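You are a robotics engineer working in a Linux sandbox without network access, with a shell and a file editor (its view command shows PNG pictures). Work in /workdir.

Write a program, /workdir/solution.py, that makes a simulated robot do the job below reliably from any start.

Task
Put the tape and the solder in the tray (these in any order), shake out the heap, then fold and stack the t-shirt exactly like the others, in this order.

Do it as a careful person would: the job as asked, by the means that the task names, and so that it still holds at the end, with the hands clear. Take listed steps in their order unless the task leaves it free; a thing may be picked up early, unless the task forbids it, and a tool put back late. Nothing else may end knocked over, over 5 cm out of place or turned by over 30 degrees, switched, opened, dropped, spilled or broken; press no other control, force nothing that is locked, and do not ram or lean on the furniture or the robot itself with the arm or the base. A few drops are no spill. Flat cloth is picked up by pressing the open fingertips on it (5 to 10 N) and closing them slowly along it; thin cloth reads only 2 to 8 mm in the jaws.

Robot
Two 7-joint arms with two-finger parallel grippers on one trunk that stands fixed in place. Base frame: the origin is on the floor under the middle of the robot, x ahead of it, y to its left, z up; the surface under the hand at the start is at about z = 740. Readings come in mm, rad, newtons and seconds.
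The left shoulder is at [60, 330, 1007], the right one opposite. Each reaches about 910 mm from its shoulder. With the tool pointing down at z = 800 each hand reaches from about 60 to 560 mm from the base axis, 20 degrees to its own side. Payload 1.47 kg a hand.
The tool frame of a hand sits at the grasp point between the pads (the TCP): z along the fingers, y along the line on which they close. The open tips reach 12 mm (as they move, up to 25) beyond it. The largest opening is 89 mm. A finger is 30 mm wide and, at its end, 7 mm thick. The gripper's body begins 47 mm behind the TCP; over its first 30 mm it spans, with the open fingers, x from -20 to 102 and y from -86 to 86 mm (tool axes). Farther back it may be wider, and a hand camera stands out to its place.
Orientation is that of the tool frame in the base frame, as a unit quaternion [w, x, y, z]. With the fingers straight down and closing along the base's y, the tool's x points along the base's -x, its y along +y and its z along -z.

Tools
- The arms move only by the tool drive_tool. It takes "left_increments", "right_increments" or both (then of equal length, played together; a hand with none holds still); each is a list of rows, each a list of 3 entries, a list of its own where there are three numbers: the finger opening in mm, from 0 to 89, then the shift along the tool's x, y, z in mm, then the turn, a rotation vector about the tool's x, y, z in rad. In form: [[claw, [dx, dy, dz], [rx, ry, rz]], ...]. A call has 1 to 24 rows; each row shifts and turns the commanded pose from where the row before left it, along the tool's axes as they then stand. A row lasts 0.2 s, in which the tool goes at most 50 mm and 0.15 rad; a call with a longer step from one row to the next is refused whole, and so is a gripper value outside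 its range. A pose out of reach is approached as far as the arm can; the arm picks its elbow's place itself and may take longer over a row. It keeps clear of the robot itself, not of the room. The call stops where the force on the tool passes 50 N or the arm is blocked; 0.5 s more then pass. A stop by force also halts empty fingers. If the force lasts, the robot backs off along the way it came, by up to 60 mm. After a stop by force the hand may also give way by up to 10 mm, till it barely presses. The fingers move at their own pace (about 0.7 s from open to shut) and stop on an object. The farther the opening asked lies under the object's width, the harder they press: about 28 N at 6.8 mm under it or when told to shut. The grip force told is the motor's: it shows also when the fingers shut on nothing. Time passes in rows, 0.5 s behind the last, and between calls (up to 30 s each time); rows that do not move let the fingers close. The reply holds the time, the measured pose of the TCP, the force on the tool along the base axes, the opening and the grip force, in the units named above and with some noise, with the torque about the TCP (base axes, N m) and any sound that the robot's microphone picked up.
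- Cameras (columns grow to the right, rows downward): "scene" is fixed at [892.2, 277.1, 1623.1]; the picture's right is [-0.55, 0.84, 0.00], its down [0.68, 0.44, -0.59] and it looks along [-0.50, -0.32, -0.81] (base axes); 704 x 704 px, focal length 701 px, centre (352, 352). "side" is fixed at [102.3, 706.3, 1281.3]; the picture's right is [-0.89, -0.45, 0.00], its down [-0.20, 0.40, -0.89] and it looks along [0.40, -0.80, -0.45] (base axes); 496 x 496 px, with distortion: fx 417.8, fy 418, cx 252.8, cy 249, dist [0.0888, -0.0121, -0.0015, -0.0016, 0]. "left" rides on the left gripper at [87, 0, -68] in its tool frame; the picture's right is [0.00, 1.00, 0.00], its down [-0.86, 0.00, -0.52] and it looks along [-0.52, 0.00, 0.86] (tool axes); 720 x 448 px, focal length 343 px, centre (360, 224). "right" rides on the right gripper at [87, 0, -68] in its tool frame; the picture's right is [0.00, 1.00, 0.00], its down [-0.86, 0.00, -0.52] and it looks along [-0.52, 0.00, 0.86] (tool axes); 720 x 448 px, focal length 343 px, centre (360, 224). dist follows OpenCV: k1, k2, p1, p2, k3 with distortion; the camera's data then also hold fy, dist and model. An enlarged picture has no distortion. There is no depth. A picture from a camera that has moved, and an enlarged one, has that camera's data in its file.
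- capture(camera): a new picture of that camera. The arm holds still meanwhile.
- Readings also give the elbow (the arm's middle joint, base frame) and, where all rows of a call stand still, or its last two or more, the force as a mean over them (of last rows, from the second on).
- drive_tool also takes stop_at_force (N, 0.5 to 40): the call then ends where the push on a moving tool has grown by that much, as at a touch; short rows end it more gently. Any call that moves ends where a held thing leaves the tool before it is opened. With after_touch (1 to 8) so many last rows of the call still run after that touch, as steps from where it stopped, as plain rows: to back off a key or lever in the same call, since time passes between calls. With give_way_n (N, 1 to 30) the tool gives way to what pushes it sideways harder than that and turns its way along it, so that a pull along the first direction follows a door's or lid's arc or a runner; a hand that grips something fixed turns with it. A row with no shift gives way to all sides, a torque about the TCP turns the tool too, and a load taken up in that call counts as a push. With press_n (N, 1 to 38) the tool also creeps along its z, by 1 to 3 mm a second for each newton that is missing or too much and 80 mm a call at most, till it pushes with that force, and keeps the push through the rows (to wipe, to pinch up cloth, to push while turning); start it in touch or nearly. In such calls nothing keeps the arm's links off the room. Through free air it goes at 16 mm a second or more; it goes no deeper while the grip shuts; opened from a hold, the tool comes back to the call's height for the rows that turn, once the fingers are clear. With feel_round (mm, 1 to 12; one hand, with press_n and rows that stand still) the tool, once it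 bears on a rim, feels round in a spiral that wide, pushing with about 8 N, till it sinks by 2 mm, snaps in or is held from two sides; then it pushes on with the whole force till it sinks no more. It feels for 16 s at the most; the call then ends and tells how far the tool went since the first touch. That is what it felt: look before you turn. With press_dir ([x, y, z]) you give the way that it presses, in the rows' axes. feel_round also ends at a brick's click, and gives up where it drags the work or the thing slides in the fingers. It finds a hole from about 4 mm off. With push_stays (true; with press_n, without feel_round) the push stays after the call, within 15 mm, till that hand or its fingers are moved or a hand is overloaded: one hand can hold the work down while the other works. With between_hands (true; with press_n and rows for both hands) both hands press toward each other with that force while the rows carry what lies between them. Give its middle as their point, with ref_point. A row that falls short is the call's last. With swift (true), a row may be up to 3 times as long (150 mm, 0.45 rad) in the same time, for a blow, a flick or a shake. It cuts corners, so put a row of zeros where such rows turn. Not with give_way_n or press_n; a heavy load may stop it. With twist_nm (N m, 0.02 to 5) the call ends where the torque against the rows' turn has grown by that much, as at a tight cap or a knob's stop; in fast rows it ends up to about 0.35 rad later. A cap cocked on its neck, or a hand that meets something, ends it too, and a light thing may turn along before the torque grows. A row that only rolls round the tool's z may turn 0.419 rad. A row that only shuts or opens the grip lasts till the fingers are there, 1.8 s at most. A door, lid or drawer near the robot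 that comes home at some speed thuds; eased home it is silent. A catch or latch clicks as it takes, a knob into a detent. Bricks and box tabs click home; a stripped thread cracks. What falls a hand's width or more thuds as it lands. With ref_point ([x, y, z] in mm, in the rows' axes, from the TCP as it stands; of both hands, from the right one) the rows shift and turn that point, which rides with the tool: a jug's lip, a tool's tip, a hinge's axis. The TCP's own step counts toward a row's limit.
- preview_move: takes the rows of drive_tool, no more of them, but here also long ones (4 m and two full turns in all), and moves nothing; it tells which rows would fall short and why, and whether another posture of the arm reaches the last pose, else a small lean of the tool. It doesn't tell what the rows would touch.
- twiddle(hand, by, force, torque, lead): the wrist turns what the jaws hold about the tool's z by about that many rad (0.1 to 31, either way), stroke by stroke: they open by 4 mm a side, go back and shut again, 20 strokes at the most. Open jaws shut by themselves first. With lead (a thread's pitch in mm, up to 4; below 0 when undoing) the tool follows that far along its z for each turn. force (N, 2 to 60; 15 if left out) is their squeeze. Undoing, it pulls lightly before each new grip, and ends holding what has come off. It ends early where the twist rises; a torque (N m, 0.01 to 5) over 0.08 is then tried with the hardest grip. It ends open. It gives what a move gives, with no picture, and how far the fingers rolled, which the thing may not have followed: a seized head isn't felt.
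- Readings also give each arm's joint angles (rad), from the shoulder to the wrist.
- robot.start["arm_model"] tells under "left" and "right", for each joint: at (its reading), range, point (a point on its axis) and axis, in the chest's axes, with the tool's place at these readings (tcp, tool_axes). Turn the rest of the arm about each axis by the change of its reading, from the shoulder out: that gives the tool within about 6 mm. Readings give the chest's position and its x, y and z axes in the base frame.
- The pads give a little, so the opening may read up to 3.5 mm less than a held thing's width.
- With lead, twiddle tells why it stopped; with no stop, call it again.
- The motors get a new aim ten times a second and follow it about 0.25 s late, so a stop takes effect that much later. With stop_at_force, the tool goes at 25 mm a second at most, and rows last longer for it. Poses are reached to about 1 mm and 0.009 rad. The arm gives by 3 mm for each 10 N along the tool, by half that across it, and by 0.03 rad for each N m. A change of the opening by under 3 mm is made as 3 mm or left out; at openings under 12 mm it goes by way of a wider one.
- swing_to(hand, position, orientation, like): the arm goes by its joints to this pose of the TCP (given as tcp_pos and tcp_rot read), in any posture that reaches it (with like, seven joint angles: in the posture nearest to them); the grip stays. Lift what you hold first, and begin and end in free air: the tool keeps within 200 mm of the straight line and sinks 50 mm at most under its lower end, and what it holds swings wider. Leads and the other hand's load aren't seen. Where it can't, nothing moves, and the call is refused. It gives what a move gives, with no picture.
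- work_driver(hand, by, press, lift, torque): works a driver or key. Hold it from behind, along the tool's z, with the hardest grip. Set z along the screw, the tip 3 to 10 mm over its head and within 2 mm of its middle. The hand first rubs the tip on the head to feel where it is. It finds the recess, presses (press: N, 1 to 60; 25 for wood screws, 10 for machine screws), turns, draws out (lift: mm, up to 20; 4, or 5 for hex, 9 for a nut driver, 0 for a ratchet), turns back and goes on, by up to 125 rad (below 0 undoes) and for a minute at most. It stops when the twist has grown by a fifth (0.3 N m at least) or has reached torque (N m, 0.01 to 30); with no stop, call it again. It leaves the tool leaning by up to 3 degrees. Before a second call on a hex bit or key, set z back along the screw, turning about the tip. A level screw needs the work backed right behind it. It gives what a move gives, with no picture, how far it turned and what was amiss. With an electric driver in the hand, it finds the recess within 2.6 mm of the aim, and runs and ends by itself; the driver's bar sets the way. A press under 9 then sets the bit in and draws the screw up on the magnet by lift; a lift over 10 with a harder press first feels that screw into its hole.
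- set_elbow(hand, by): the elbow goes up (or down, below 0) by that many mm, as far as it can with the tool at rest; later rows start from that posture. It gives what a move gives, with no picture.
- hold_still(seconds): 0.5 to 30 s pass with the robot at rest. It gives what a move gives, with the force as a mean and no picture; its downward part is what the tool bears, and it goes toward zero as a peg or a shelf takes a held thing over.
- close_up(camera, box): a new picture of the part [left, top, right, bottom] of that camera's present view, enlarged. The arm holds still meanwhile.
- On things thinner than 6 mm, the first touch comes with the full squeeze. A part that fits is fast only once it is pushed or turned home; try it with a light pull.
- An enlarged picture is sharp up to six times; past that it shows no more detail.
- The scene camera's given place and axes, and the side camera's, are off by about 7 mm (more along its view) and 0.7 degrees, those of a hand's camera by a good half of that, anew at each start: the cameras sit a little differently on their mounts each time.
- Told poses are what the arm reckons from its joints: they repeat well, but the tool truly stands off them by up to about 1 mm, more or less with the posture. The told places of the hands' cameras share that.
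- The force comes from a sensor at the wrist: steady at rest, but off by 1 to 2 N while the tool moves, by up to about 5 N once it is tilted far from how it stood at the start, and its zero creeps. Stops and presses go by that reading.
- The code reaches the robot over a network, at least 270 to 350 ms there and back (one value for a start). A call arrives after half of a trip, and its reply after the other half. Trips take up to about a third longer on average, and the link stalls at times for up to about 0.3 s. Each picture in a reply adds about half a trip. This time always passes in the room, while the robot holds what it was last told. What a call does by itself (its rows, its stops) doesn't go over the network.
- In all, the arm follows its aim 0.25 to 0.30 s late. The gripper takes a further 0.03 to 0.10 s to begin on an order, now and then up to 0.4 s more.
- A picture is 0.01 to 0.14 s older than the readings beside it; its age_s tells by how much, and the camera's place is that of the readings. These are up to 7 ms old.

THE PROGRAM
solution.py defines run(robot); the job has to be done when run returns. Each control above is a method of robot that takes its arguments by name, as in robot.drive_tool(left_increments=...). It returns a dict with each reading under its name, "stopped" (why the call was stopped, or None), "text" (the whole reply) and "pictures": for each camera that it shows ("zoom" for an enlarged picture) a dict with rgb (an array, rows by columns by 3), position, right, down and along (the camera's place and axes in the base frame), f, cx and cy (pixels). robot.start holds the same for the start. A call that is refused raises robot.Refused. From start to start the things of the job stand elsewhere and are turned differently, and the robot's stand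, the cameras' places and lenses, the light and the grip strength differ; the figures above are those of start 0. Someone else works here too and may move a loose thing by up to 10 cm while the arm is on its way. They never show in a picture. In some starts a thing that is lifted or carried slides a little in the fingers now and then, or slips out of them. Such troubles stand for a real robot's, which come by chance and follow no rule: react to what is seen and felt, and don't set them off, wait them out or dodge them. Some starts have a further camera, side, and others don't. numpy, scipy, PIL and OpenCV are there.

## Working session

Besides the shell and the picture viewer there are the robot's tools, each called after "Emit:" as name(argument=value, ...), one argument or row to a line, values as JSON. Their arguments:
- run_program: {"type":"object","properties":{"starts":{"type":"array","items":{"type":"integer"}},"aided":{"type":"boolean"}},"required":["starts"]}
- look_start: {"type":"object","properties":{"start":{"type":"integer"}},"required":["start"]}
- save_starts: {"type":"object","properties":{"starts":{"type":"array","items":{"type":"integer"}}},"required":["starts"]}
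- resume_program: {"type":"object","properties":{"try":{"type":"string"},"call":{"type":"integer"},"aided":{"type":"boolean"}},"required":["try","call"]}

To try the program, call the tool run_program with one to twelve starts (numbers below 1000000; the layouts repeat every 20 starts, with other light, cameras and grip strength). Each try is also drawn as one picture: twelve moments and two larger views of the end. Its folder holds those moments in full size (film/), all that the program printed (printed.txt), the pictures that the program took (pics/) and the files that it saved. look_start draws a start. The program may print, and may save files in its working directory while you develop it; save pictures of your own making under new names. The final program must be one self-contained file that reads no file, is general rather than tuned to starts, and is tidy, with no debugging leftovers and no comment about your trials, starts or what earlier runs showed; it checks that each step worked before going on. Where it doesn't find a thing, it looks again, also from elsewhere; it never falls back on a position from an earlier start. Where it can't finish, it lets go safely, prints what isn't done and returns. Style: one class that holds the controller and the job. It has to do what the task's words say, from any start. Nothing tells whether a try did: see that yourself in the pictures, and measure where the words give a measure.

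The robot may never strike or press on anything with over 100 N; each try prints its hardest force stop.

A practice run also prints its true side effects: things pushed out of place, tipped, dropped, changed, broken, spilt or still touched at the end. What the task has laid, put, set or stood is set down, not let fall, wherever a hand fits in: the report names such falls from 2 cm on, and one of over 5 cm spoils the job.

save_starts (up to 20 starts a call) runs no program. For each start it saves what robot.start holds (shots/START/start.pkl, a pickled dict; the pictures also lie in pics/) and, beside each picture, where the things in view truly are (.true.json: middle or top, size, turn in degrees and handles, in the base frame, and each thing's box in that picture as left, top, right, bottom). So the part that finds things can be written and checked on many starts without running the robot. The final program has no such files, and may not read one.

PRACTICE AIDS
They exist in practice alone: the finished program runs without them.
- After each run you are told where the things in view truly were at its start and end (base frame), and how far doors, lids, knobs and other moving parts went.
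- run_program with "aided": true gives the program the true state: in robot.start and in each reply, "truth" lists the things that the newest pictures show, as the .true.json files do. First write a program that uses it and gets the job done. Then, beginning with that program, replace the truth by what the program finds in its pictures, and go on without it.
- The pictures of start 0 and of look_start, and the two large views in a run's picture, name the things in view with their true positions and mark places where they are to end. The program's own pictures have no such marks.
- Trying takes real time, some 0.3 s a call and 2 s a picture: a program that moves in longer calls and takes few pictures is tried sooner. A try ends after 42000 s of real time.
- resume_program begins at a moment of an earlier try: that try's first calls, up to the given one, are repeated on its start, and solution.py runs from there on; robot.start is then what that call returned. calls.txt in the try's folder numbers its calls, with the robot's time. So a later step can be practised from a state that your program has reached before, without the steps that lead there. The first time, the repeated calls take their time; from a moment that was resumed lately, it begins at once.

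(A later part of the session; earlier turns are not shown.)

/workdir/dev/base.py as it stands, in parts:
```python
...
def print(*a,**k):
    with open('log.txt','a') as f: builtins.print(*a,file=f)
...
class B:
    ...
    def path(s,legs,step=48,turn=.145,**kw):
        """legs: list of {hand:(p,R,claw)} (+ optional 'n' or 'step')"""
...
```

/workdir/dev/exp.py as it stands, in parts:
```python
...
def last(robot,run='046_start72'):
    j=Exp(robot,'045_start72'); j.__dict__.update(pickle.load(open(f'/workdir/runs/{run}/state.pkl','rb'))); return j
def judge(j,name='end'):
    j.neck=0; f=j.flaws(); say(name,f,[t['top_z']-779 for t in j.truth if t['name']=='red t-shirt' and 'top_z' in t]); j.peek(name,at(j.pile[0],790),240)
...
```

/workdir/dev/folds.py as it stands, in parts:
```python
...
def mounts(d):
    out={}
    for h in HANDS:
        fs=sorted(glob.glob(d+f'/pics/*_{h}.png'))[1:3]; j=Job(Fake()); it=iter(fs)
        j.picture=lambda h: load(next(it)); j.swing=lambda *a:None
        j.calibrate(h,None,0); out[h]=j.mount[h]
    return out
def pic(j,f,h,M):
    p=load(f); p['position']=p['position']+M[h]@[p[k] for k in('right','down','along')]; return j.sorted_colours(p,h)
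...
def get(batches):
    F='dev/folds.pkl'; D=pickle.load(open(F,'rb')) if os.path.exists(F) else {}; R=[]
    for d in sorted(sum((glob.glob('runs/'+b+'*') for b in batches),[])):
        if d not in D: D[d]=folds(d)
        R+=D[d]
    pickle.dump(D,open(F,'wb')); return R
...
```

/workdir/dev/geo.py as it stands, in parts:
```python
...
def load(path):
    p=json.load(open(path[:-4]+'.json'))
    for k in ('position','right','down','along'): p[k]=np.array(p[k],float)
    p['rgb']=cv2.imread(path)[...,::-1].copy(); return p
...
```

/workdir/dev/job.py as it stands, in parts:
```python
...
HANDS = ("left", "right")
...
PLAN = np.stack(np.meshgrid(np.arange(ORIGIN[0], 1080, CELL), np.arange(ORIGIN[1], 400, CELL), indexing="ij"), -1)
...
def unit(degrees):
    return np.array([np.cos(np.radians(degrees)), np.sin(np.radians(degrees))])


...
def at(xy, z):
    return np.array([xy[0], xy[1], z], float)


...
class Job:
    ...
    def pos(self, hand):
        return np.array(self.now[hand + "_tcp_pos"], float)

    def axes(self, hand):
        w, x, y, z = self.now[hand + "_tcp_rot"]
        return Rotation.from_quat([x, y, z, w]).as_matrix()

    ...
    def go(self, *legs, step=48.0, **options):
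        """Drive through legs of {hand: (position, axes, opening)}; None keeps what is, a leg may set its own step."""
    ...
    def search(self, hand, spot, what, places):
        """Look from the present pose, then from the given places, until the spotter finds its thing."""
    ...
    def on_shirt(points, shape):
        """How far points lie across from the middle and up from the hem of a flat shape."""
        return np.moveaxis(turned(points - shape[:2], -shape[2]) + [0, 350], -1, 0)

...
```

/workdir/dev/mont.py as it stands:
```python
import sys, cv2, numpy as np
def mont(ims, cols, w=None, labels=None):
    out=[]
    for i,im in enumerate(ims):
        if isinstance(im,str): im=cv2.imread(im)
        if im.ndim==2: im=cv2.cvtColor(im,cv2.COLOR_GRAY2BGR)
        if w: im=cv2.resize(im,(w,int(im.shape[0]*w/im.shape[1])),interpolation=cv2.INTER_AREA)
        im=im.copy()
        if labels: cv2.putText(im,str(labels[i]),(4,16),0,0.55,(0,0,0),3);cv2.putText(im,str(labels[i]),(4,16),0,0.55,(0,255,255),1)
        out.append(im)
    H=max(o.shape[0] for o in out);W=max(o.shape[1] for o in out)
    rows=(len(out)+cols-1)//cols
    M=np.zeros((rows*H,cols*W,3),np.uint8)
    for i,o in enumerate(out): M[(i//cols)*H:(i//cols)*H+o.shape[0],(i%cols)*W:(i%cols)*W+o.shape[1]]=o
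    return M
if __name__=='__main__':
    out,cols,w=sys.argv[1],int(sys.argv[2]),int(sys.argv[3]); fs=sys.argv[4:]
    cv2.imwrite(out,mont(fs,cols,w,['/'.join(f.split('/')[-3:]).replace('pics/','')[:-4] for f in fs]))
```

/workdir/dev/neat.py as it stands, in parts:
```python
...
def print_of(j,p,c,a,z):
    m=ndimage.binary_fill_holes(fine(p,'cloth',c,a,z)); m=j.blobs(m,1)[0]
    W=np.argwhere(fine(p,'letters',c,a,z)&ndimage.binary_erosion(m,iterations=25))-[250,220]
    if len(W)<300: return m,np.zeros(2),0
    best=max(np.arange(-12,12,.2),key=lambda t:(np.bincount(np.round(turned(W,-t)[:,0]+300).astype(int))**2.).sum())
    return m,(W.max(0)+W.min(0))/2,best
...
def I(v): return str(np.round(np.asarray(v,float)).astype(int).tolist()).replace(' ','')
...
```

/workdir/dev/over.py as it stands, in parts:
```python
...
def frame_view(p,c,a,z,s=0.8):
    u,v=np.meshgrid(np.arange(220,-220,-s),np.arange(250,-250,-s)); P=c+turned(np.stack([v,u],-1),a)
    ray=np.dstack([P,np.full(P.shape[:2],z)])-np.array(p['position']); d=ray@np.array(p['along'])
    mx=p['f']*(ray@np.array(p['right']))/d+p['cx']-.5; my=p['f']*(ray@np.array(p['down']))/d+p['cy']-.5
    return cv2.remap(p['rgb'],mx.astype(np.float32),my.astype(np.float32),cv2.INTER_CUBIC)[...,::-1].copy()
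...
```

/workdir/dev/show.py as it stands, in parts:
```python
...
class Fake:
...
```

View /workdir/view/f.png

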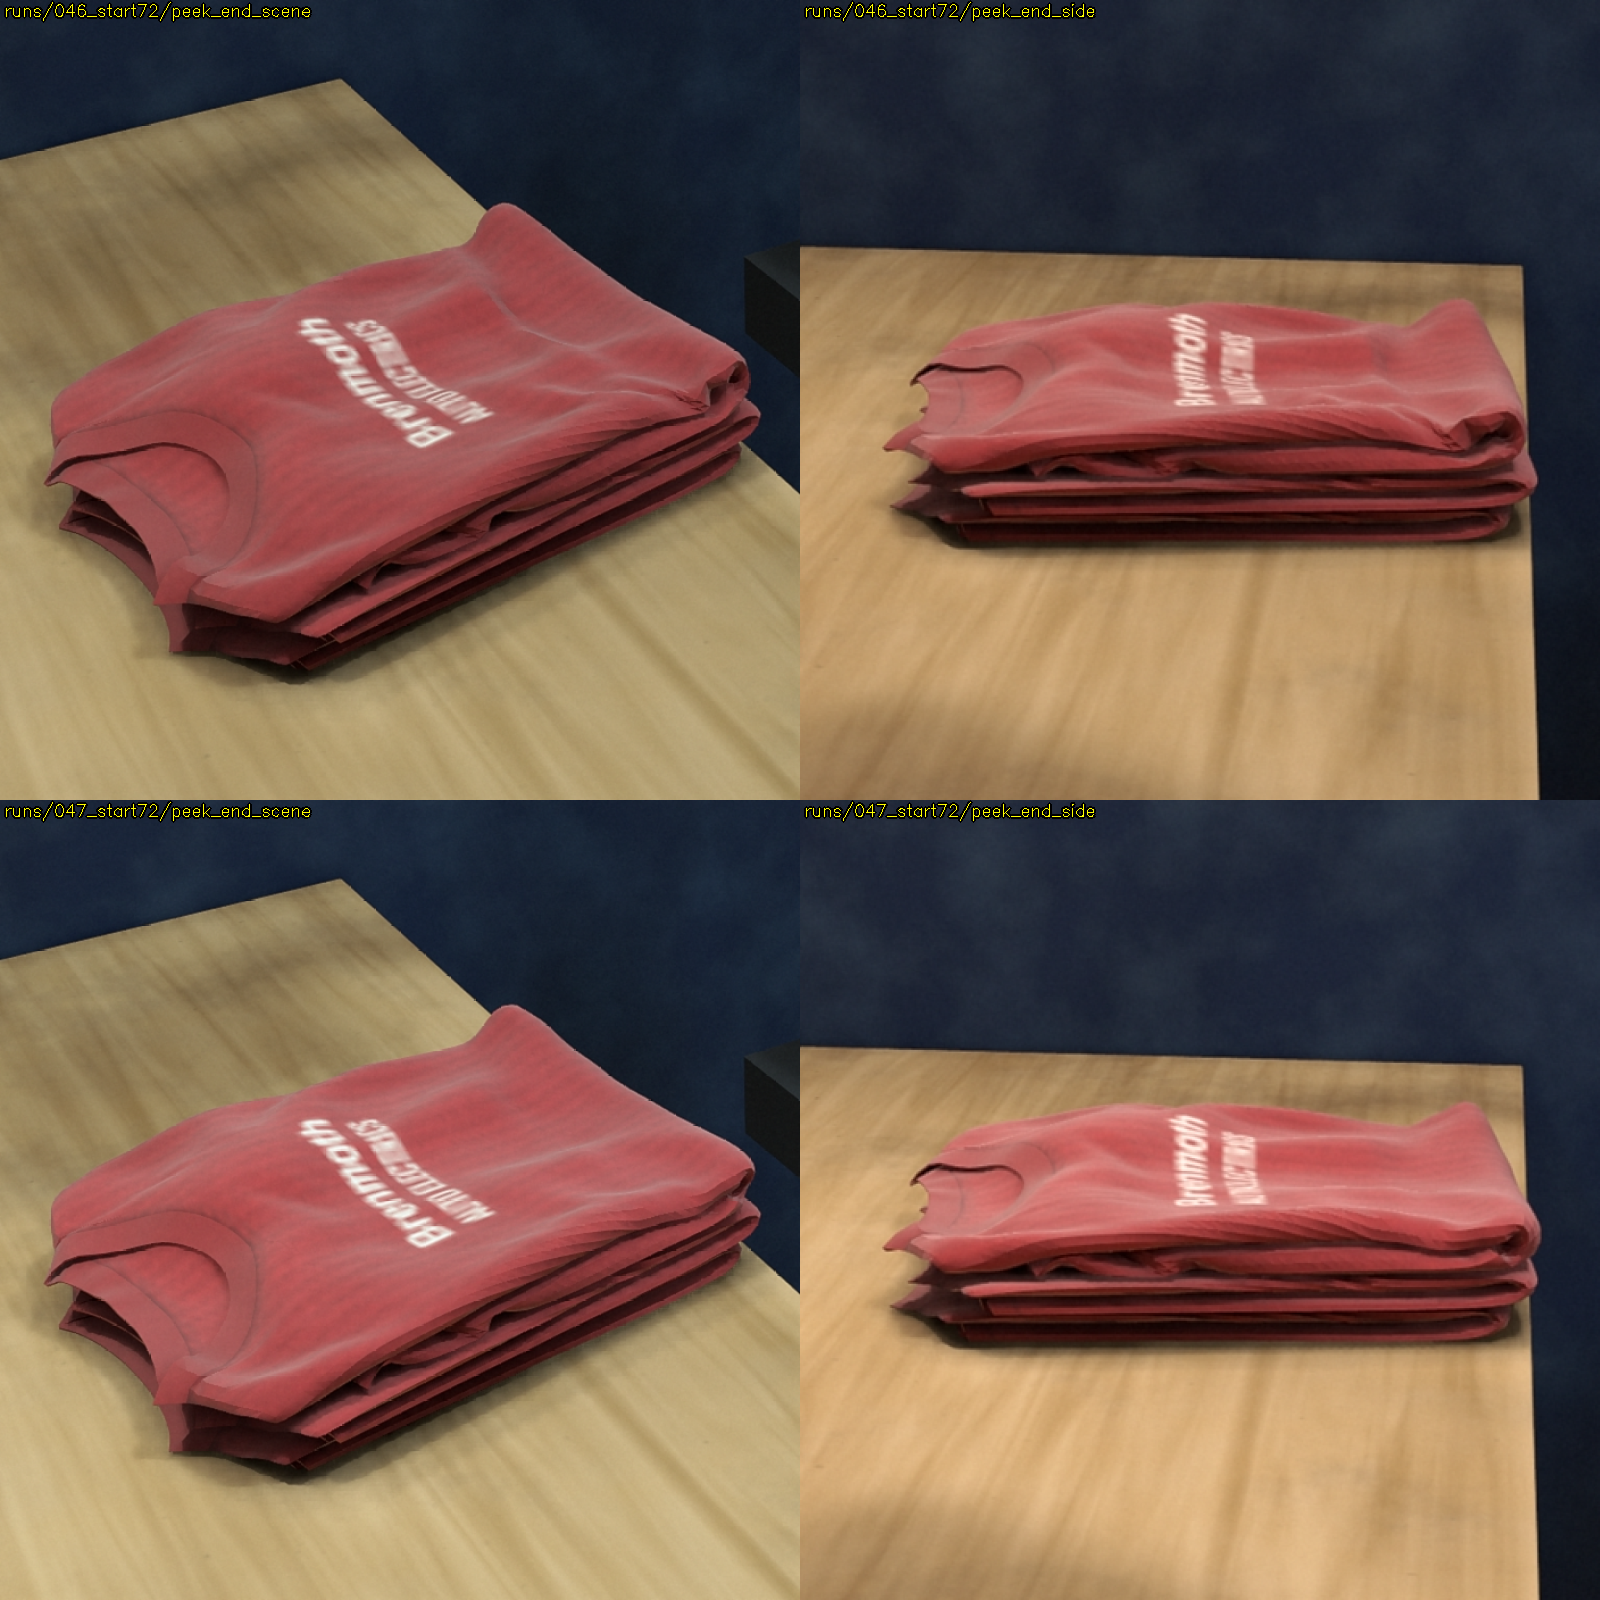

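```bash
cd /workdir && cat > solution.py <<'E'
import sys; sys.path.insert(0,'/workdir/dev')
from exp import *
def run(robot):
    j=last(robot); c,a,_=j.pile; u=at(unit(a),0)
    P={h:j.pos(h) for h in HANDS}; A={h:j.axes(h) for h in HANDS}
    def leg(out,z,w,**k): return dict({h:(P[h]-u*out+[0,0,z],A[h],w) for h in HANDS},**k)
    j.go(leg(0,4,30),leg(10,-4,30,step=12),leg(45,-6,30,step=20),leg(50,90,40)); judge(j,'a')
    j.go(leg(8,90,0),leg(8,30,0),leg(8,-12,0,step=15),leg(8,90,0)); judge(j,'b')
    j.go(leg(-90,90,30),leg(-90,30,30),leg(-90,-2,30,step=15),leg(45,-4,30,step=22),leg(50,90,40)); judge(j,'c')
E
```

```text
(no output)
```

Emit:
resume_program(
  try="046_start72",
  call=189,
  aided=true,
)

```text
start 72: the program ran to its end; ended at 423 s after 22 calls; force stops 0; side effects: odds tray was pushed out of place; shirt pile was pushed out of place; picture: runs/048_start72/film.png
truly, at the start (base frame, mm): tape middle [346.0, -86.0, 749.0], turned -107.0 degrees; tray top [454.0, 84.0, 744.0], turned -73.0 degrees; solder middle [373.0, -408.0, 752.0], turned 71.0 degrees; red t-shirt middle [651.0, -219.0, 793.0], its own corners (two of the hem, then the upper outer ends) [[556.0, -192.0, 742.0], [605.0, -210.0, 741.0], [553.0, -300.0, 753.0], [573.0, -267.0, 744.0]], the middle of its top edge [675.0, -217.0, 833.0], 12% lying open; tray middle [454.0, 84.0, 753.0], turned -73.0 degrees
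truly, at the end (base frame, mm): red t-shirt middle [417.0, -351.0, 792.0], its own corners (two of the hem, then the upper outer ends) [[559.0, -272.0, 791.0], [563.0, -393.0, 792.0], [540.0, -388.0, 810.0], [460.0, -262.0, 789.0]], the middle of its top edge [557.0, -291.0, 798.0], 26% lying open; folded red t-shirt middle [476.0, -344.0, 769.0], turned -81.0 degrees
a [] [43.0]
b [] [43.0]
c ['it is not the size of the others', 'its edges are not over theirs', 'something sticks out', 'it is not square', 'its collar is out of place'] [56.0]
```

```bash
cd /workdir && cp dev/job.py solution.py && grep -v capture runs/048_start72/log.txt | cut -c1-220 && python dev/mont.py view/f.png 3 620 runs/048_start72/peek_?_scene.png runs/048_start72/peek_?_side.png
```

```text
1 <module>/run 8 r32(+32) c391.4  l[272,-264,914] w39.6 F[0,0,0] q[1.4,0.6,-0.3,1.4,0.2,1.2,-0.3] | r[302,-491,914] w39.6 F[0,0,0] q[-0.3,-0.6,-0.3,2.7,-0.2,1.0,1.0] 
2 flaws/flaws 10 r34(+2) c395.1  l[440,150,1150] w39.6 F[0,0,-1] q[1.2,-0.6,-0.4,2.2,-0.6,1.1,0.7] | r[430,-350,1209] w88.3 F[0,0,1] q[0.3,-0.7,-0.2,2.2,-0.2,1.2,0.1] 
     {'top_z': 822.0, 'own_corners': [[582, -276, 786], [584, -395, 791], [566, -391, 805], [538, -263, 798]], 'lies_open': 0.29, 'neck': [640, -328, 781]}
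## stacked []
## a [] [43.0]
5 close_up {'camera': 'scene', 'box': [23, 106, 363, 446]} +1
7 close_up {'camera': 'side', 'box': [149, 156, 353, 360]} +1
8 <module>/run 19 r52(+14) c403.3  l[313,-258,916] w0.0 F[0,0,0] q[1.4,0.7,-0.3,1.3,0.2,1.2,-0.4] | r[344,-485,916] w0.0 F[0,0,0] q[-0.2,-0.5,-0.3,2.6,-0.1,1.0,1.1] 
9 flaws/flaws 10 r54(+2) c406.3  l[437,150,1151] w0.0 F[0,0,-1] q[1.2,-0.7,-0.4,2.2,-0.6,1.1,0.7] | r[430,-346,1210] w88.8 F[0,0,1] q[0.3,-0.7,-0.2,2.2,-0.2,1.2,0.1] 
     {'top_z': 822.0, 'own_corners': [[582, -277, 786], [584, -395, 791], [566, -391, 805], [538, -263, 798]], 'lies_open': 0.29, 'neck': [640, -328, 781]}
## stacked []
## b [] [43.0]
12 close_up {'camera': 'scene', 'box': [23, 106, 363, 446]} +1
14 close_up {'camera': 'side', 'box': [149, 156, 353, 360]} +1
15 <module>/run 24 r95(+37) c415.1  l[275,-264,869] w39.6 F[0,0,0] q[1.5,0.7,-0.4,1.4,0.3,1.1,-0.4] | r[305,-491,866] w40.0 F[0,0,0] q[-0.3,-0.5,-0.3,2.8,-0.2,0.8,1.0] 
16 <module>/run 1 r97(+2) c416.3  l[272,-264,916] w39.6 F[0,0,0] q[1.5,0.6,-0.4,1.4,0.3,1.2,-0.3] | r[301,-492,914] w40.0 F[0,0,0] q[-0.3,-0.6,-0.3,2.7,-0.2,1.0,1.0] 
17 flaws/flaws 10 r99(+2) c420.1  l[442,148,1150] w39.6 F[0,0,-1] q[1.3,-0.7,-0.5,2.2,-0.7,1.2,0.8] | r[432,-347,1209] w88.8 F[0,-1,1] q[0.3,-0.7,-0.2,2.2,-0.2,1.2,0.1] 
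     {'top_z': 835.0, 'own_corners': [[559, -272, 791], [563, -393, 792], [540, -388, 810], [460, -262, 789]], 'lies_open': 0.26, 'neck': [557, -291, 798]}
## stacked ['it is not the size of the others', 'its edges are not over theirs', 'something sticks out', 'it is not square', 'its collar is out of place']
## c ['it is not the size of the others', 'its edges are not over theirs', 'something sticks out', 'it is not square', 'its collar is out of place'] [56.0]
20 close_up {'camera': 'scene', 'box': [23, 106, 363, 446]} +1
22 close_up {'camera': 'side', 'box': [149, 156, 353, 360]} +1
```

View /workdir/view/f.png

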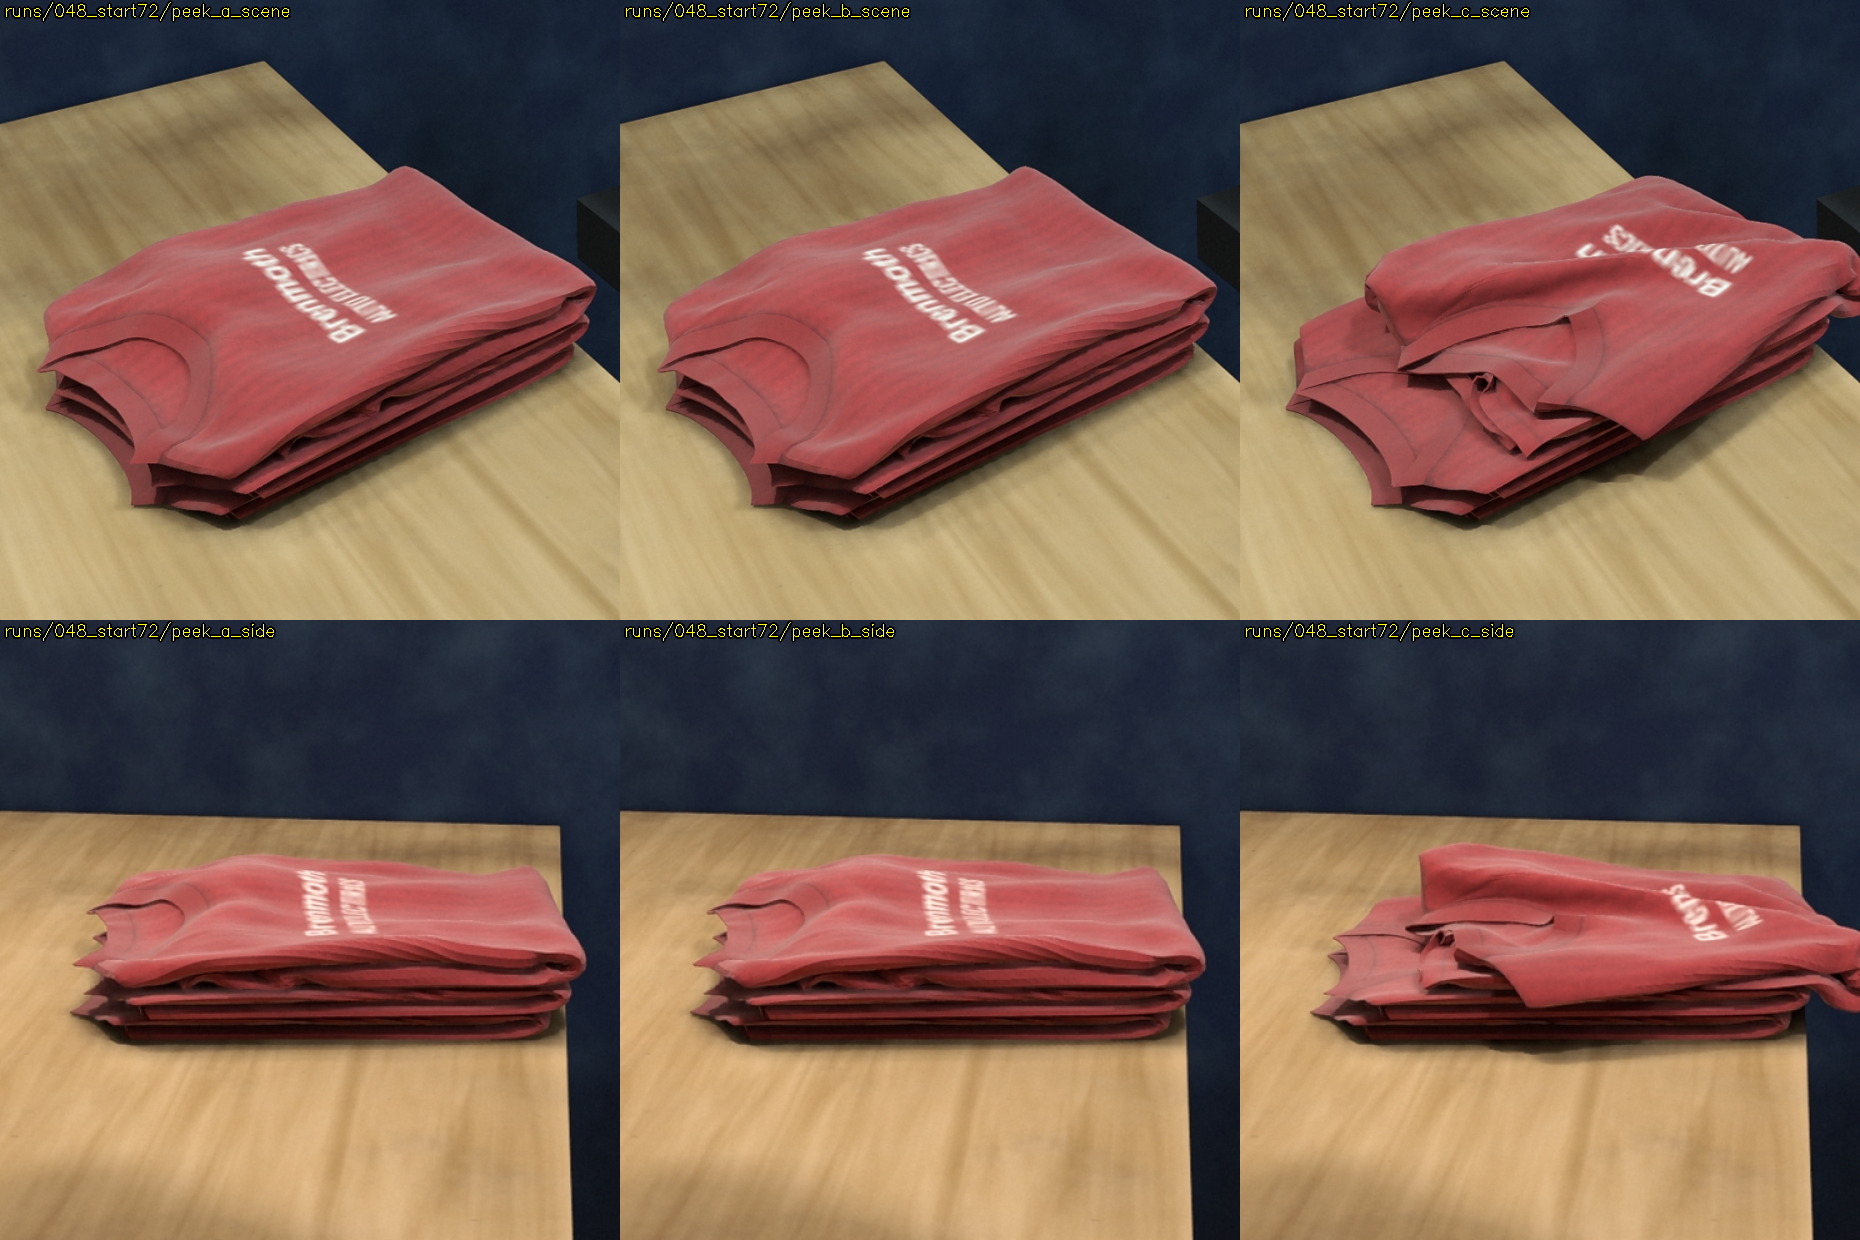

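```bash
cd /workdir && cat > /tmp/m.py <<'E'
import sys; sys.path.insert(0,'/workdir/dev')
from folds import *
from neat import print_of
M=mounts('runs/045_start72'); c=np.array([476,-344.5]); a=9
ims=[];labs=[]
for d in ('046','047','048'):
    fs=[f for f in sorted(glob.glob(f'runs/{d}_start72/pics/*_right.png')) if abs(load(f)['position'][2]-1313)<9 and load(f)['position'][1]>-400]
    for f in fs[-1:] if d!='048' else fs[:1]:
        j=Job(Fake()); p=pic(j,f,'right',M); m1,w1,t1=print_of(j,p,c,a,790); Q=np.argwhere(m1)-[250,220]
        near=[-Q[abs(Q[:,1]-y)<3,0].min() for y in (120,60,0,-60,-120)]
        print(f,'print',I(w1),'far',Q[:,0].max(),'near',near)
        im=frame_view(p,c,a,790); im=np.clip((im/255.)**1.15*330,0,255).astype(np.uint8)
        for m,col in ((0,(255,255,0)),(25,(0,255,255))):
            h=np.array([186,143])+m; cv2.rectangle(im,(int((220-h[1])/.8),int((250-h[0])/.8)),(int((220+h[1])/.8),int((250+h[0])/.8)),col,1)
        ims.append(im); labs.append(d)
cv2.imwrite('view/f.png',mont(ims,3,None,labs))
E
python /tmp/m.py; python dev/acc.py 043 044 045; for b in 043 044 045; do python dev/ends.py view/en$b.png $b dev/t$b.txt; done
```

```text
runs/046_start72/pics/235_right.png print [2,-8] far 188 near [np.int64(172), np.int64(176), np.int64(180), np.int64(181), np.int64(179)]
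runs/047_start72/pics/232_right.png print [2,-8] far 188 near [np.int64(178), np.int64(180), np.int64(182), np.int64(184), np.int64(183)]
runs/048_start72/pics/233_right.png print [-8,-6] far 183 near [np.int64(186), np.int64(187), np.int64(188), np.int64(188), np.int64(188)]
043_start40 0 larger [3,36] beyond [[2,22],[1,14]] stick [11,18] along 5 across 9 tilt 7.3 fill 0.845 | pile tilt -0.5
043_start40 1 larger [0,16] beyond [[6,4],[-6,12]] stick [6,11] along 13 across -6 tilt -2.4 fill 0.894 | pile tilt -0.3
043_start41 0 larger [-5,-2] beyond [[-3,-3],[-1,2]] stick [4,8] along 1 across -1 tilt 0.2 fill 0.911 | pile tilt -0.4
043_start42 0 larger [2,2] beyond [[3,3],[-1,-1]] stick [10,6] along 9 across 2 tilt -0.4 fill 0.902 | pile tilt -0.3
043_start43 0 larger [-2,50] beyond [[6,20],[-8,30]] stick [9,18] along 15 across 22 tilt 4.3 fill 0.857 | pile tilt 0.4
043_start43 1 larger [3,9] beyond [[5,0],[-2,10]] stick [4,14] along 4 across 9 tilt 3.6 fill 0.885 | pile tilt 0.1
043_start44 0 larger [-3,5] beyond [[-3,0],[0,4]] stick [5,10] along 2 across -10 tilt -1.9 fill 0.892 | pile tilt -0.7
043_start45 0 larger [2,16] beyond [[4,3],[-3,13]] stick [10,7] along 3 across 9 tilt 2.8 fill 0.885 | pile tilt -0.8
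043_start46 0 larger [9,0] beyond [[6,2],[3,-2]] stick [5,7] along 8 across 3 tilt 2.6 fill 0.892 | pile tilt -1.3
043_start47 0 larger [4,17] beyond [[8,6],[-4,11]] stick [6,9] along 4 across 4 tilt 3.4 fill 0.884 | pile tilt 0.5
043_start48 0 larger [5,5] beyond [[7,8],[-2,-3]] stick [9,3] along 15 across 2 tilt 2.8 fill 0.902 | pile tilt -1.3
043_start49 0 larger [7,1] beyond [[6,-7],[1,8]] stick [3,7] along 5 across -6 tilt 0.9 fill 0.906 | pile tilt -1.7
043_start50 0 larger [-1,4] beyond [[-2,6],[2,-1]] stick [5,6] along 5 across -7 tilt 3.9 fill 0.884 | pile tilt 0.2
043_start51 0 larger [12,20] beyond [[17,7],[-5,13]] stick [5,11] along 26 across 16 tilt 4.6 fill 0.871 | pile tilt -0.7
043_start51 1 larger [-2,8] beyond [[4,0],[-7,8]] stick [3,8] along 14 across -2 tilt -1.0 fill 0.909 | pile tilt -0.5
044_start52 0 larger [-5,10] beyond [[5,6],[-10,4]] stick [5,8] along 6 across 2 tilt 1.0 fill 0.903 | pile tilt 0.1
044_start53 0 larger [-6,7] beyond [[-8,3],[2,4]] stick [8,8] along -8 across 6 tilt -1.0 fill 0.890 | pile tilt 0.4
044_start54 0 larger [7,3] beyond [[5,-2],[2,5]] stick [7,6] along 12 across -0 tilt -1.6 fill 0.899 | pile tilt -0.7
044_start55 0 larger [3,-1] beyond [[3,-4],[0,2]] stick [7,7] along 0 across 10 tilt 1.0 fill 0.883 | pile tilt -0.9
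044_start56 0 larger [6,2] beyond [[0,5],[6,-3]] stick [11,5] along -4 across 5 tilt 2.0 fill 0.884 | pile tilt -1.3
044_start57 0 larger [4,-2] beyond [[7,-2],[-3,0]] stick [4,3] along 13 across 4 tilt -0.1 fill 0.919 | pile tilt -0.5
044_start58 0 larger [3,21] beyond [[5,4],[-2,16]] stick [5,5] along 8 across 13 tilt 2.9 fill 0.910 | pile tilt -0.7
044_start58 1 larger [-10,-8] beyond [[-4,-7],[-6,-1]] stick [3,5] along -3 across 2 tilt -1.7 fill 0.911 | pile tilt -0.9
044_start59 0 larger [9,-3] beyond [[12,-4],[-2,1]] stick [4,8] along 19 across 6 tilt -1.0 fill 0.903 | pile tilt -0.9
044_start60 0 larger [3,-12] beyond [[3,-5],[0,-7]] stick [5,4] along 1 across -1 tilt 2.1 fill 0.897 | pile tilt -0.8
044_start61 0 larger [1,-6] beyond [[8,-7],[-7,1]] stick [4,8] along 8 across 4 tilt 2.8 fill 0.901 | pile tilt -0.8
044_start62 0 larger [8,12] beyond [[6,9],[3,3]] stick [6,4] along 16 across -1 tilt 3.1 fill 0.907 | pile tilt -1.9
044_start63 0 larger [5,0] beyond [[9,0],[-4,1]] stick [4,6] along 8 across 7 tilt 2.8 fill 0.906 | pile tilt -0.4
045_start64 0 larger [-3,2] beyond [[1,0],[-5,2]] stick [7,4] along -7 across 2 tilt 2.8 fill 0.894 | pile tilt -0.7
045_start65 0 larger [-1,6] beyond [[5,-2],[-7,8]] stick [9,5] along 13 across 8 tilt 4.4 fill 0.902 | pile tilt -0.6
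045_start66 0 larger [-10,2] beyond [[-5,3],[-5,-1]] stick [8,10] along -0 across -4 tilt -1.7 fill 0.886 | pile tilt -1.4
045_start67 0 larger [7,22] beyond [[8,19],[-1,4]] stick [15,8] along 2 across 7 tilt 4.6 fill 0.854 | pile tilt -1.2
045_start67 1 larger [4,15] beyond [[8,20],[-4,-5]] stick [8,4] along 15 across 4 tilt 1.4 fill 0.891 | pile tilt -0.2
045_start67 2 larger [2,10] beyond [[-3,3],[5,6]] stick [5,9] along -6 across 7 tilt 4.1 fill 0.877 | pile tilt -0.7
045_start68 0 larger [-6,-7] beyond [[-2,-1],[-4,-6]] stick [9,6] along 1 across -2 tilt 0.4 fill 0.893 | pile tilt -1.0
045_start69 0 larger [-4,5] beyond [[-2,-2],[-2,7]] stick [7,6] along -5 across 3 tilt 0.0 fill 0.899 | pile tilt -1.1
045_start70 0 larger [7,14] beyond [[9,-3],[-1,17]] stick [5,10] along 6 across 0 tilt -0.1 fill 0.878 | pile tilt 0.3
045_start70 1 larger [-10,-2] beyond [[-12,-3],[2,1]] stick [5,6] along -14 across 4 tilt 3.8 fill 0.901 | pile tilt -0.1
045_start71 0 larger [-9,11] beyond [[-10,13],[1,-2]] stick [8,6] along -14 across 17 tilt 3.9 fill 0.891 | pile tilt -0.6
045_start71 1 larger [-2,3] beyond [[2,4],[-4,-1]] stick [10,8] along 2 across -4 tilt 1.4 fill 0.880 | pile tilt -1.3
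045_start72 0 larger [-7,-4] beyond [[-3,-5],[-5,2]] stick [3,7] along -1 across -3 tilt 0.5 fill 0.913 | pile tilt -0.1
045_start73 0 larger [-13,14] beyond [[-5,3],[-8,12]] stick [9,6] along -1 across -4 tilt -3.6 fill 0.894 | pile tilt -0.2
045_start74 0 larger [-12,4] beyond [[-14,-1],[2,4]] stick [3,9] along -21 across 1 tilt 2.2 fill 0.900 | pile tilt -1.4
045_start75 0 larger [-6,3] beyond [[2,-5],[-8,8]] stick [4,8] along 13 across -7 tilt -2.3 fill 0.909 | pile tilt -1.0
043_start40 mount [1,0,2] tilt -2.6 print [12,-6] far 193 near 185 L [143,149] R [146,157] box [378,306] rect [300,379]
043_start41 mount [-3,-2,0] tilt 0.8 print [-2,-6] far 181 near 193 L [134,137] R [142,151] box [374,288] rect [287,375]
043_start42 mount [2,-3,0] tilt 1.0 print [7,1] far 190 near 189 L [137,144] R [140,147] box [379,291] rect [291,378]
043_start43 mount [2,-1,-4] tilt 3.8 print [3,14] far 189 near 188 L [144,147] R [140,153] box [377,300] rect [300,377]
043_start44 mount [2,0,4] tilt -0.6 print [-4,-14] far 178 near 195 L [135,140] R [144,153] box [373,293] rect [293,373]
043_start45 mount [5,-2,-4] tilt 3.0 print [-1,1] far 188 near 192 L [136,145] R [154,161] box [380,306] rect [299,382]
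043_start46 mount [3,-1,-8] tilt 4.4 print [5,-2] far 191 near 194 L [135,138] R [142,149] box [385,287] rect [288,380]
043_start47 mount [0,2,-5] tilt 3.0 print [1,4] far 190 near 188 L [146,150] R [146,157] box [378,307] rect [307,378]
043_start48 mount [0,4,-1] tilt 4.2 print [15,3] far 193 near 186 L [142,146] R [143,145] box [379,291] rect [290,380]
043_start49 mount [1,2,2] tilt 1.2 print [0,-16] far 190 near 192 L [130,134] R [151,157] box [382,291] rect [291,380]
043_start50 mount [0,3,-3] tilt 3.8 print [7,-6] far 185 near 186 L [143,147] R [140,145] box [371,292] rect [288,369]
043_start51 mount [0,-1,1] tilt -1.0 print [12,-6] far 191 near 184 L [140,143] R [148,157] box [375,300] rect [294,374]
044_start52 mount [4,1,6] tilt 0.6 print [4,4] far 190 near 182 L [146,149] R [142,150] box [372,299] rect [299,372]
044_start53 mount [2,1,7] tilt -0.8 print [-14,6] far 174 near 200 L [140,150] R [141,147] box [374,297] rect [292,368]
044_start54 mount [0,3,-3] tilt -2.0 print [8,-9] far 191 near 196 L [131,137] R [151,155] box [387,292] rect [290,385]
044_start55 mount [-3,-3,-7] tilt 2.8 print [-2,2] far 188 near 192 L [130,135] R [146,152] box [380,287] rect [287,379]
044_start56 mount [-2,-3,-5] tilt 4.0 print [-13,8] far 179 near 203 L [139,144] R [137,144] box [382,288] rect [288,382]
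044_start57 mount [-5,-1,-6] tilt 1.8 print [10,-2] far 192 near 189 L [134,139] R [146,150] box [381,289] rect [287,380]
044_start58 mount [4,-3,-6] tilt -0.6 print [-1,-6] far 185 near 181 L [130,132] R [145,150] box [366,282] rect [282,366]
044_start59 mount [5,-3,-1] tilt 0.4 print [18,2] far 196 near 189 L [134,137] R [141,150] box [385,287] rect [287,385]
044_start60 mount [0,-3,-3] tilt 3.2 print [-2,-2] far 187 near 193 L [133,135] R [135,140] box [380,275] rect [275,380]
044_start61 mount [1,0,3] tilt 4.2 print [4,-2] far 191 near 185 L [130,133] R [143,152] box [376,285] rect [284,375]
044_start62 mount [3,3,-3] tilt 5.2 print [14,-3] far 193 near 193 L [144,145] R [150,155] box [386,300] rect [299,384]
044_start63 mount [-3,-2,-4] tilt 3.0 print [4,6] far 193 near 189 L [140,143] R [142,149] box [382,292] rect [291,381]
045_start64 mount [-1,2,-8] tilt 3.4 print [-12,-2] far 184 near 187 L [136,141] R [146,148] box [371,289] rect [288,372]
045_start65 mount [-1,-2,-3] tilt 5.4 print [15,-6] far 194 near 180 L [129,136] R [154,159] box [374,295] rect [293,375]
045_start66 mount [-2,0,-2] tilt -0.8 print [0,-2] far 183 near 183 L [139,144] R [135,144] box [366,288] rect [287,366]
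045_start67 mount [3,1,-1] tilt 5.2 print [-6,6] far 184 near 191 L [141,144] R [146,154] box [375,298] rect [299,372]
045_start68 mount [2,-1,2] tilt 1.6 print [0,-5] far 184 near 185 L [131,135] R [135,143] box [369,278] rect [276,370]
045_start69 mount [-2,4,-6] tilt 1.6 print [-8,-10] far 182 near 190 L [128,134] R [154,161] box [372,295] rect [294,370]
045_start70 mount [1,0,1] tilt 4.2 print [-12,-2] far 176 near 184 L [132,135] R [146,148] box [360,283] rect [283,360]
045_start71 mount [2,-2,1] tilt 3.2 print [2,-2] far 191 near 183 L [139,143] R [136,146] box [374,289] rect [288,374]
045_start72 mount [1,-1,-7] tilt -0.4 print [1,-7] far 188 near 183 L [135,137] R [143,151] box [371,288] rect [288,370]
045_start73 mount [-2,0,-4] tilt -4.4 print [-2,-14] far 183 near 181 L [138,143] R [155,162] box [364,305] rect [298,363]
045_start74 mount [1,-4,13] tilt 3.2 print [-27,-2] far 166 near 197 L [138,141] R [143,152] box [363,293] rect [293,362]
045_start75 mount [1,1,-4] tilt -0.6 print [12,-20] far 189 near 180 L [128,133] R [154,161] box [369,294] rect [294,369]
```

View /workdir/view/f.png

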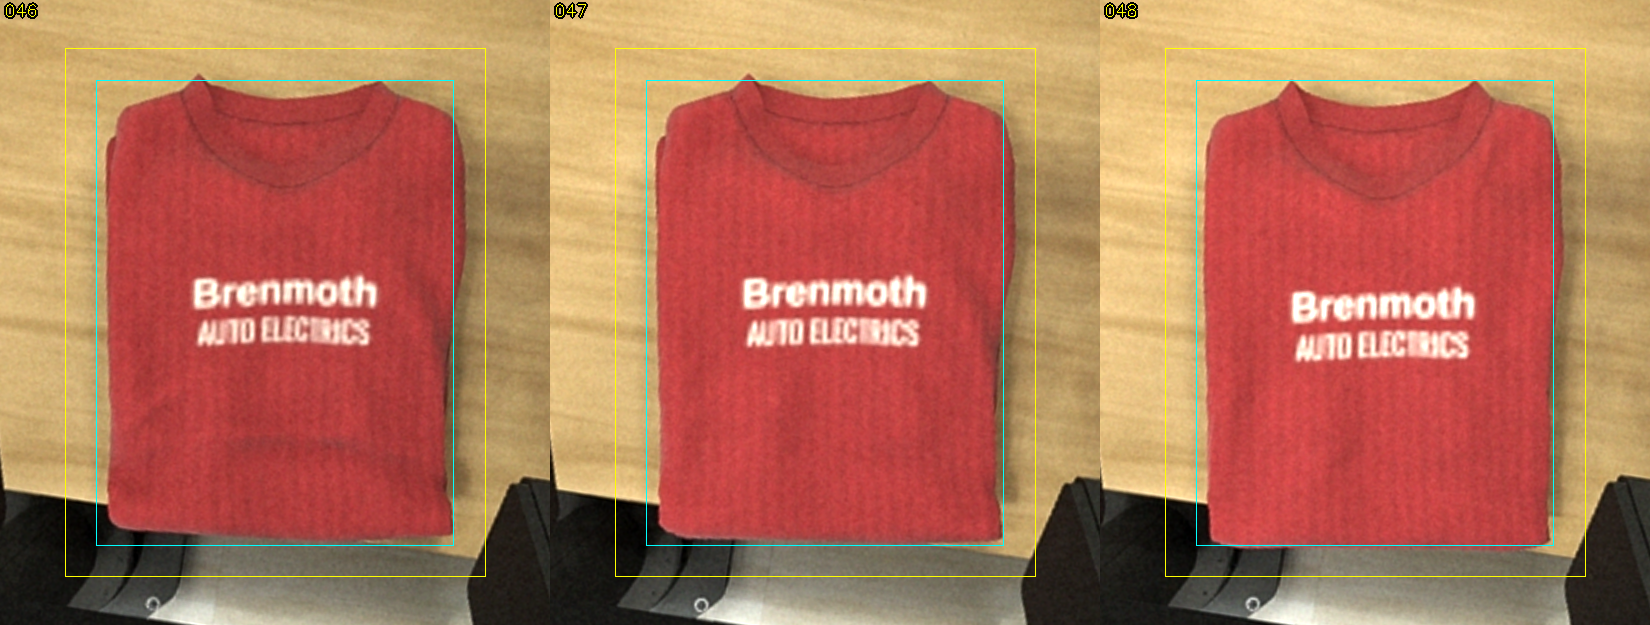

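```bash
cd /workdir && cat > /tmp/w.py <<'E'
import sys; sys.path.insert(0,'/workdir/dev')
from folds import *
for r in get(['043','044','045']):
    a,u=Job.on_shirt(PLAN[r['masks'][3]],r['shape']); s=abs(u-470)<90
    print(r['run'],'mean %.0f'%(s.sum()*4/180),'ptp %.0f'%np.ptp(a[u<600]),'p1-99 %.0f'%np.ptp(np.percentile(a[u<600],[1,99])),'fold@%.0f'%r['at'],'mid %.0f'%a[s].mean(), 'area',r['masks'][3].sum()*4)
E
python /tmp/w.py
```

```text
043_start40.0 mean 272 ptp 282 p1-99 268 fold@332 mid 9 area 83000
043_start41.0 mean 267 ptp 276 p1-99 263 fold@334 mid 2 area 82120
043_start42.0 mean 258 ptp 278 p1-99 261 fold@334 mid 5 area 81092
043_start43.0 mean 286 ptp 313 p1-99 286 fold@336 mid 1 area 89416
043_start43.1 mean 273 ptp 302 p1-99 281 fold@340 mid -2 area 86004
043_start44.0 mean 275 ptp 284 p1-99 271 fold@338 mid -2 area 81812
043_start46.0 mean 269 ptp 289 p1-99 269 fold@333 mid -0 area 80320
043_start47.0 mean 269 ptp 278 p1-99 263 fold@334 mid 4 area 81752
043_start48.0 mean 277 ptp 295 p1-99 275 fold@339 mid -4 area 83004
043_start49.0 mean 263 ptp 270 p1-99 258 fold@334 mid 6 area 79480
043_start50.0 mean 270 ptp 281 p1-99 268 fold@341 mid -2 area 77756
043_start51.0 mean 264 ptp 301 p1-99 274 fold@328 mid -2 area 82416
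043_start51.1 mean 271 ptp 288 p1-99 272 fold@341 mid -8 area 81724
044_start52.0 mean 274 ptp 285 p1-99 270 fold@335 mid 3 area 82264
044_start53.0 mean 287 ptp 310 p1-99 292 fold@338 mid -13 area 89832
044_start54.0 mean 263 ptp 268 p1-99 257 fold@336 mid 4 area 79408
044_start55.0 mean 245 ptp 264 p1-99 246 fold@344 mid -5 area 74564
044_start56.0 mean 272 ptp 309 p1-99 283 fold@337 mid 4 area 84188
044_start57.0 mean 258 ptp 278 p1-99 260 fold@335 mid -1 area 81252
044_start58.0 mean 297 ptp 301 p1-99 291 fold@331 mid -12 area 91688
044_start58.1 mean 265 ptp 272 p1-99 259 fold@337 mid 7 area 76696
044_start59.0 mean 262 ptp 267 p1-99 256 fold@326 mid -6 area 82868
044_start60.0 mean 252 ptp 264 p1-99 250 fold@341 mid 8 area 75648
044_start61.0 mean 252 ptp 267 p1-99 250 fold@337 mid 3 area 75940
044_start62.0 mean 279 ptp 294 p1-99 276 fold@327 mid 10 area 85840
044_start63.0 mean 261 ptp 278 p1-99 261 fold@340 mid -2 area 78252
045_start64.0 mean 266 ptp 282 p1-99 264 fold@349 mid 1 area 76628
045_start65.0 mean 274 ptp 293 p1-99 275 fold@335 mid -1 area 81220
045_start66.0 mean 257 ptp 270 p1-99 255 fold@347 mid -3 area 74308
045_start67.0 mean 268 ptp 279 p1-99 264 fold@330 mid -0 area 84944
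045_start67.1 mean 257 ptp 274 p1-99 258 fold@340 mid 2 area 77880
045_start68.0 mean 252 ptp 272 p1-99 253 fold@343 mid 4 area 73304
045_start69.0 mean 267 ptp 284 p1-99 269 fold@336 mid -2 area 79276
045_start70.0 mean 284 ptp 302 p1-99 280 fold@330 mid -0 area 86356
045_start70.1 mean 273 ptp 287 p1-99 271 fold@355 mid -0 area 73792
045_start71.0 mean 269 ptp 286 p1-99 269 fold@354 mid -4 area 77100
045_start71.1 mean 275 ptp 282 p1-99 270 fold@336 mid 6 area 83932
045_start72.0 mean 262 ptp 279 p1-99 260 fold@339 mid 10 area 77420
045_start73.0 mean 279 ptp 287 p1-99 273 fold@339 mid 2 area 85656
045_start75.0 mean 259 ptp 268 p1-99 256 fold@332 mid -4 area 80216
```

```bash
cd /workdir && grep -h '^   pile' runs/04[0-2]*/log.txt | grep '769' | python -c "
import sys,re,numpy as np
R=[]
for l in sys.stdin:
    n=list(map(float,re.findall(r'-?\d+\.?\d*',l)))
    t=re.search(r'\[(-?\d+), (-?\d+), 769\]',l); R.append([n[0],n[1],n[0]-float(t[1]),n[1]-float(t[2]),n[3],n[4]])
R=np.array(R)
for name,s in (('near,bare',(R[:,1]>-400)&(R[:,4]<366)),('far,bare',(R[:,1]<-550)&(R[:,4]<366))):
    print(name,s.sum(),R[s,2:].mean(0).round(1),R[s,2:].std(0).round(1))
"; grep -l mount runs/04*/log.txt
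```

```text
near,bare 9 [ -2.8  -3.4 357.9 287.6] [2.7 2.3 3.4 3.3]
far,bare 145 [ -1.6  -2.  357.1 282.2] [3.1 3.2 2.3 2.2]
runs/042_start1/log.txt
runs/042_start22/log.txt
runs/042_start24/log.txt
runs/042_start25/log.txt
runs/042_start26/log.txt
runs/042_start29/log.txt
runs/042_start30/log.txt
runs/042_start31/log.txt
runs/042_start35/log.txt
runs/042_start36/log.txt
runs/042_start37/log.txt
runs/042_start4/log.txt
```

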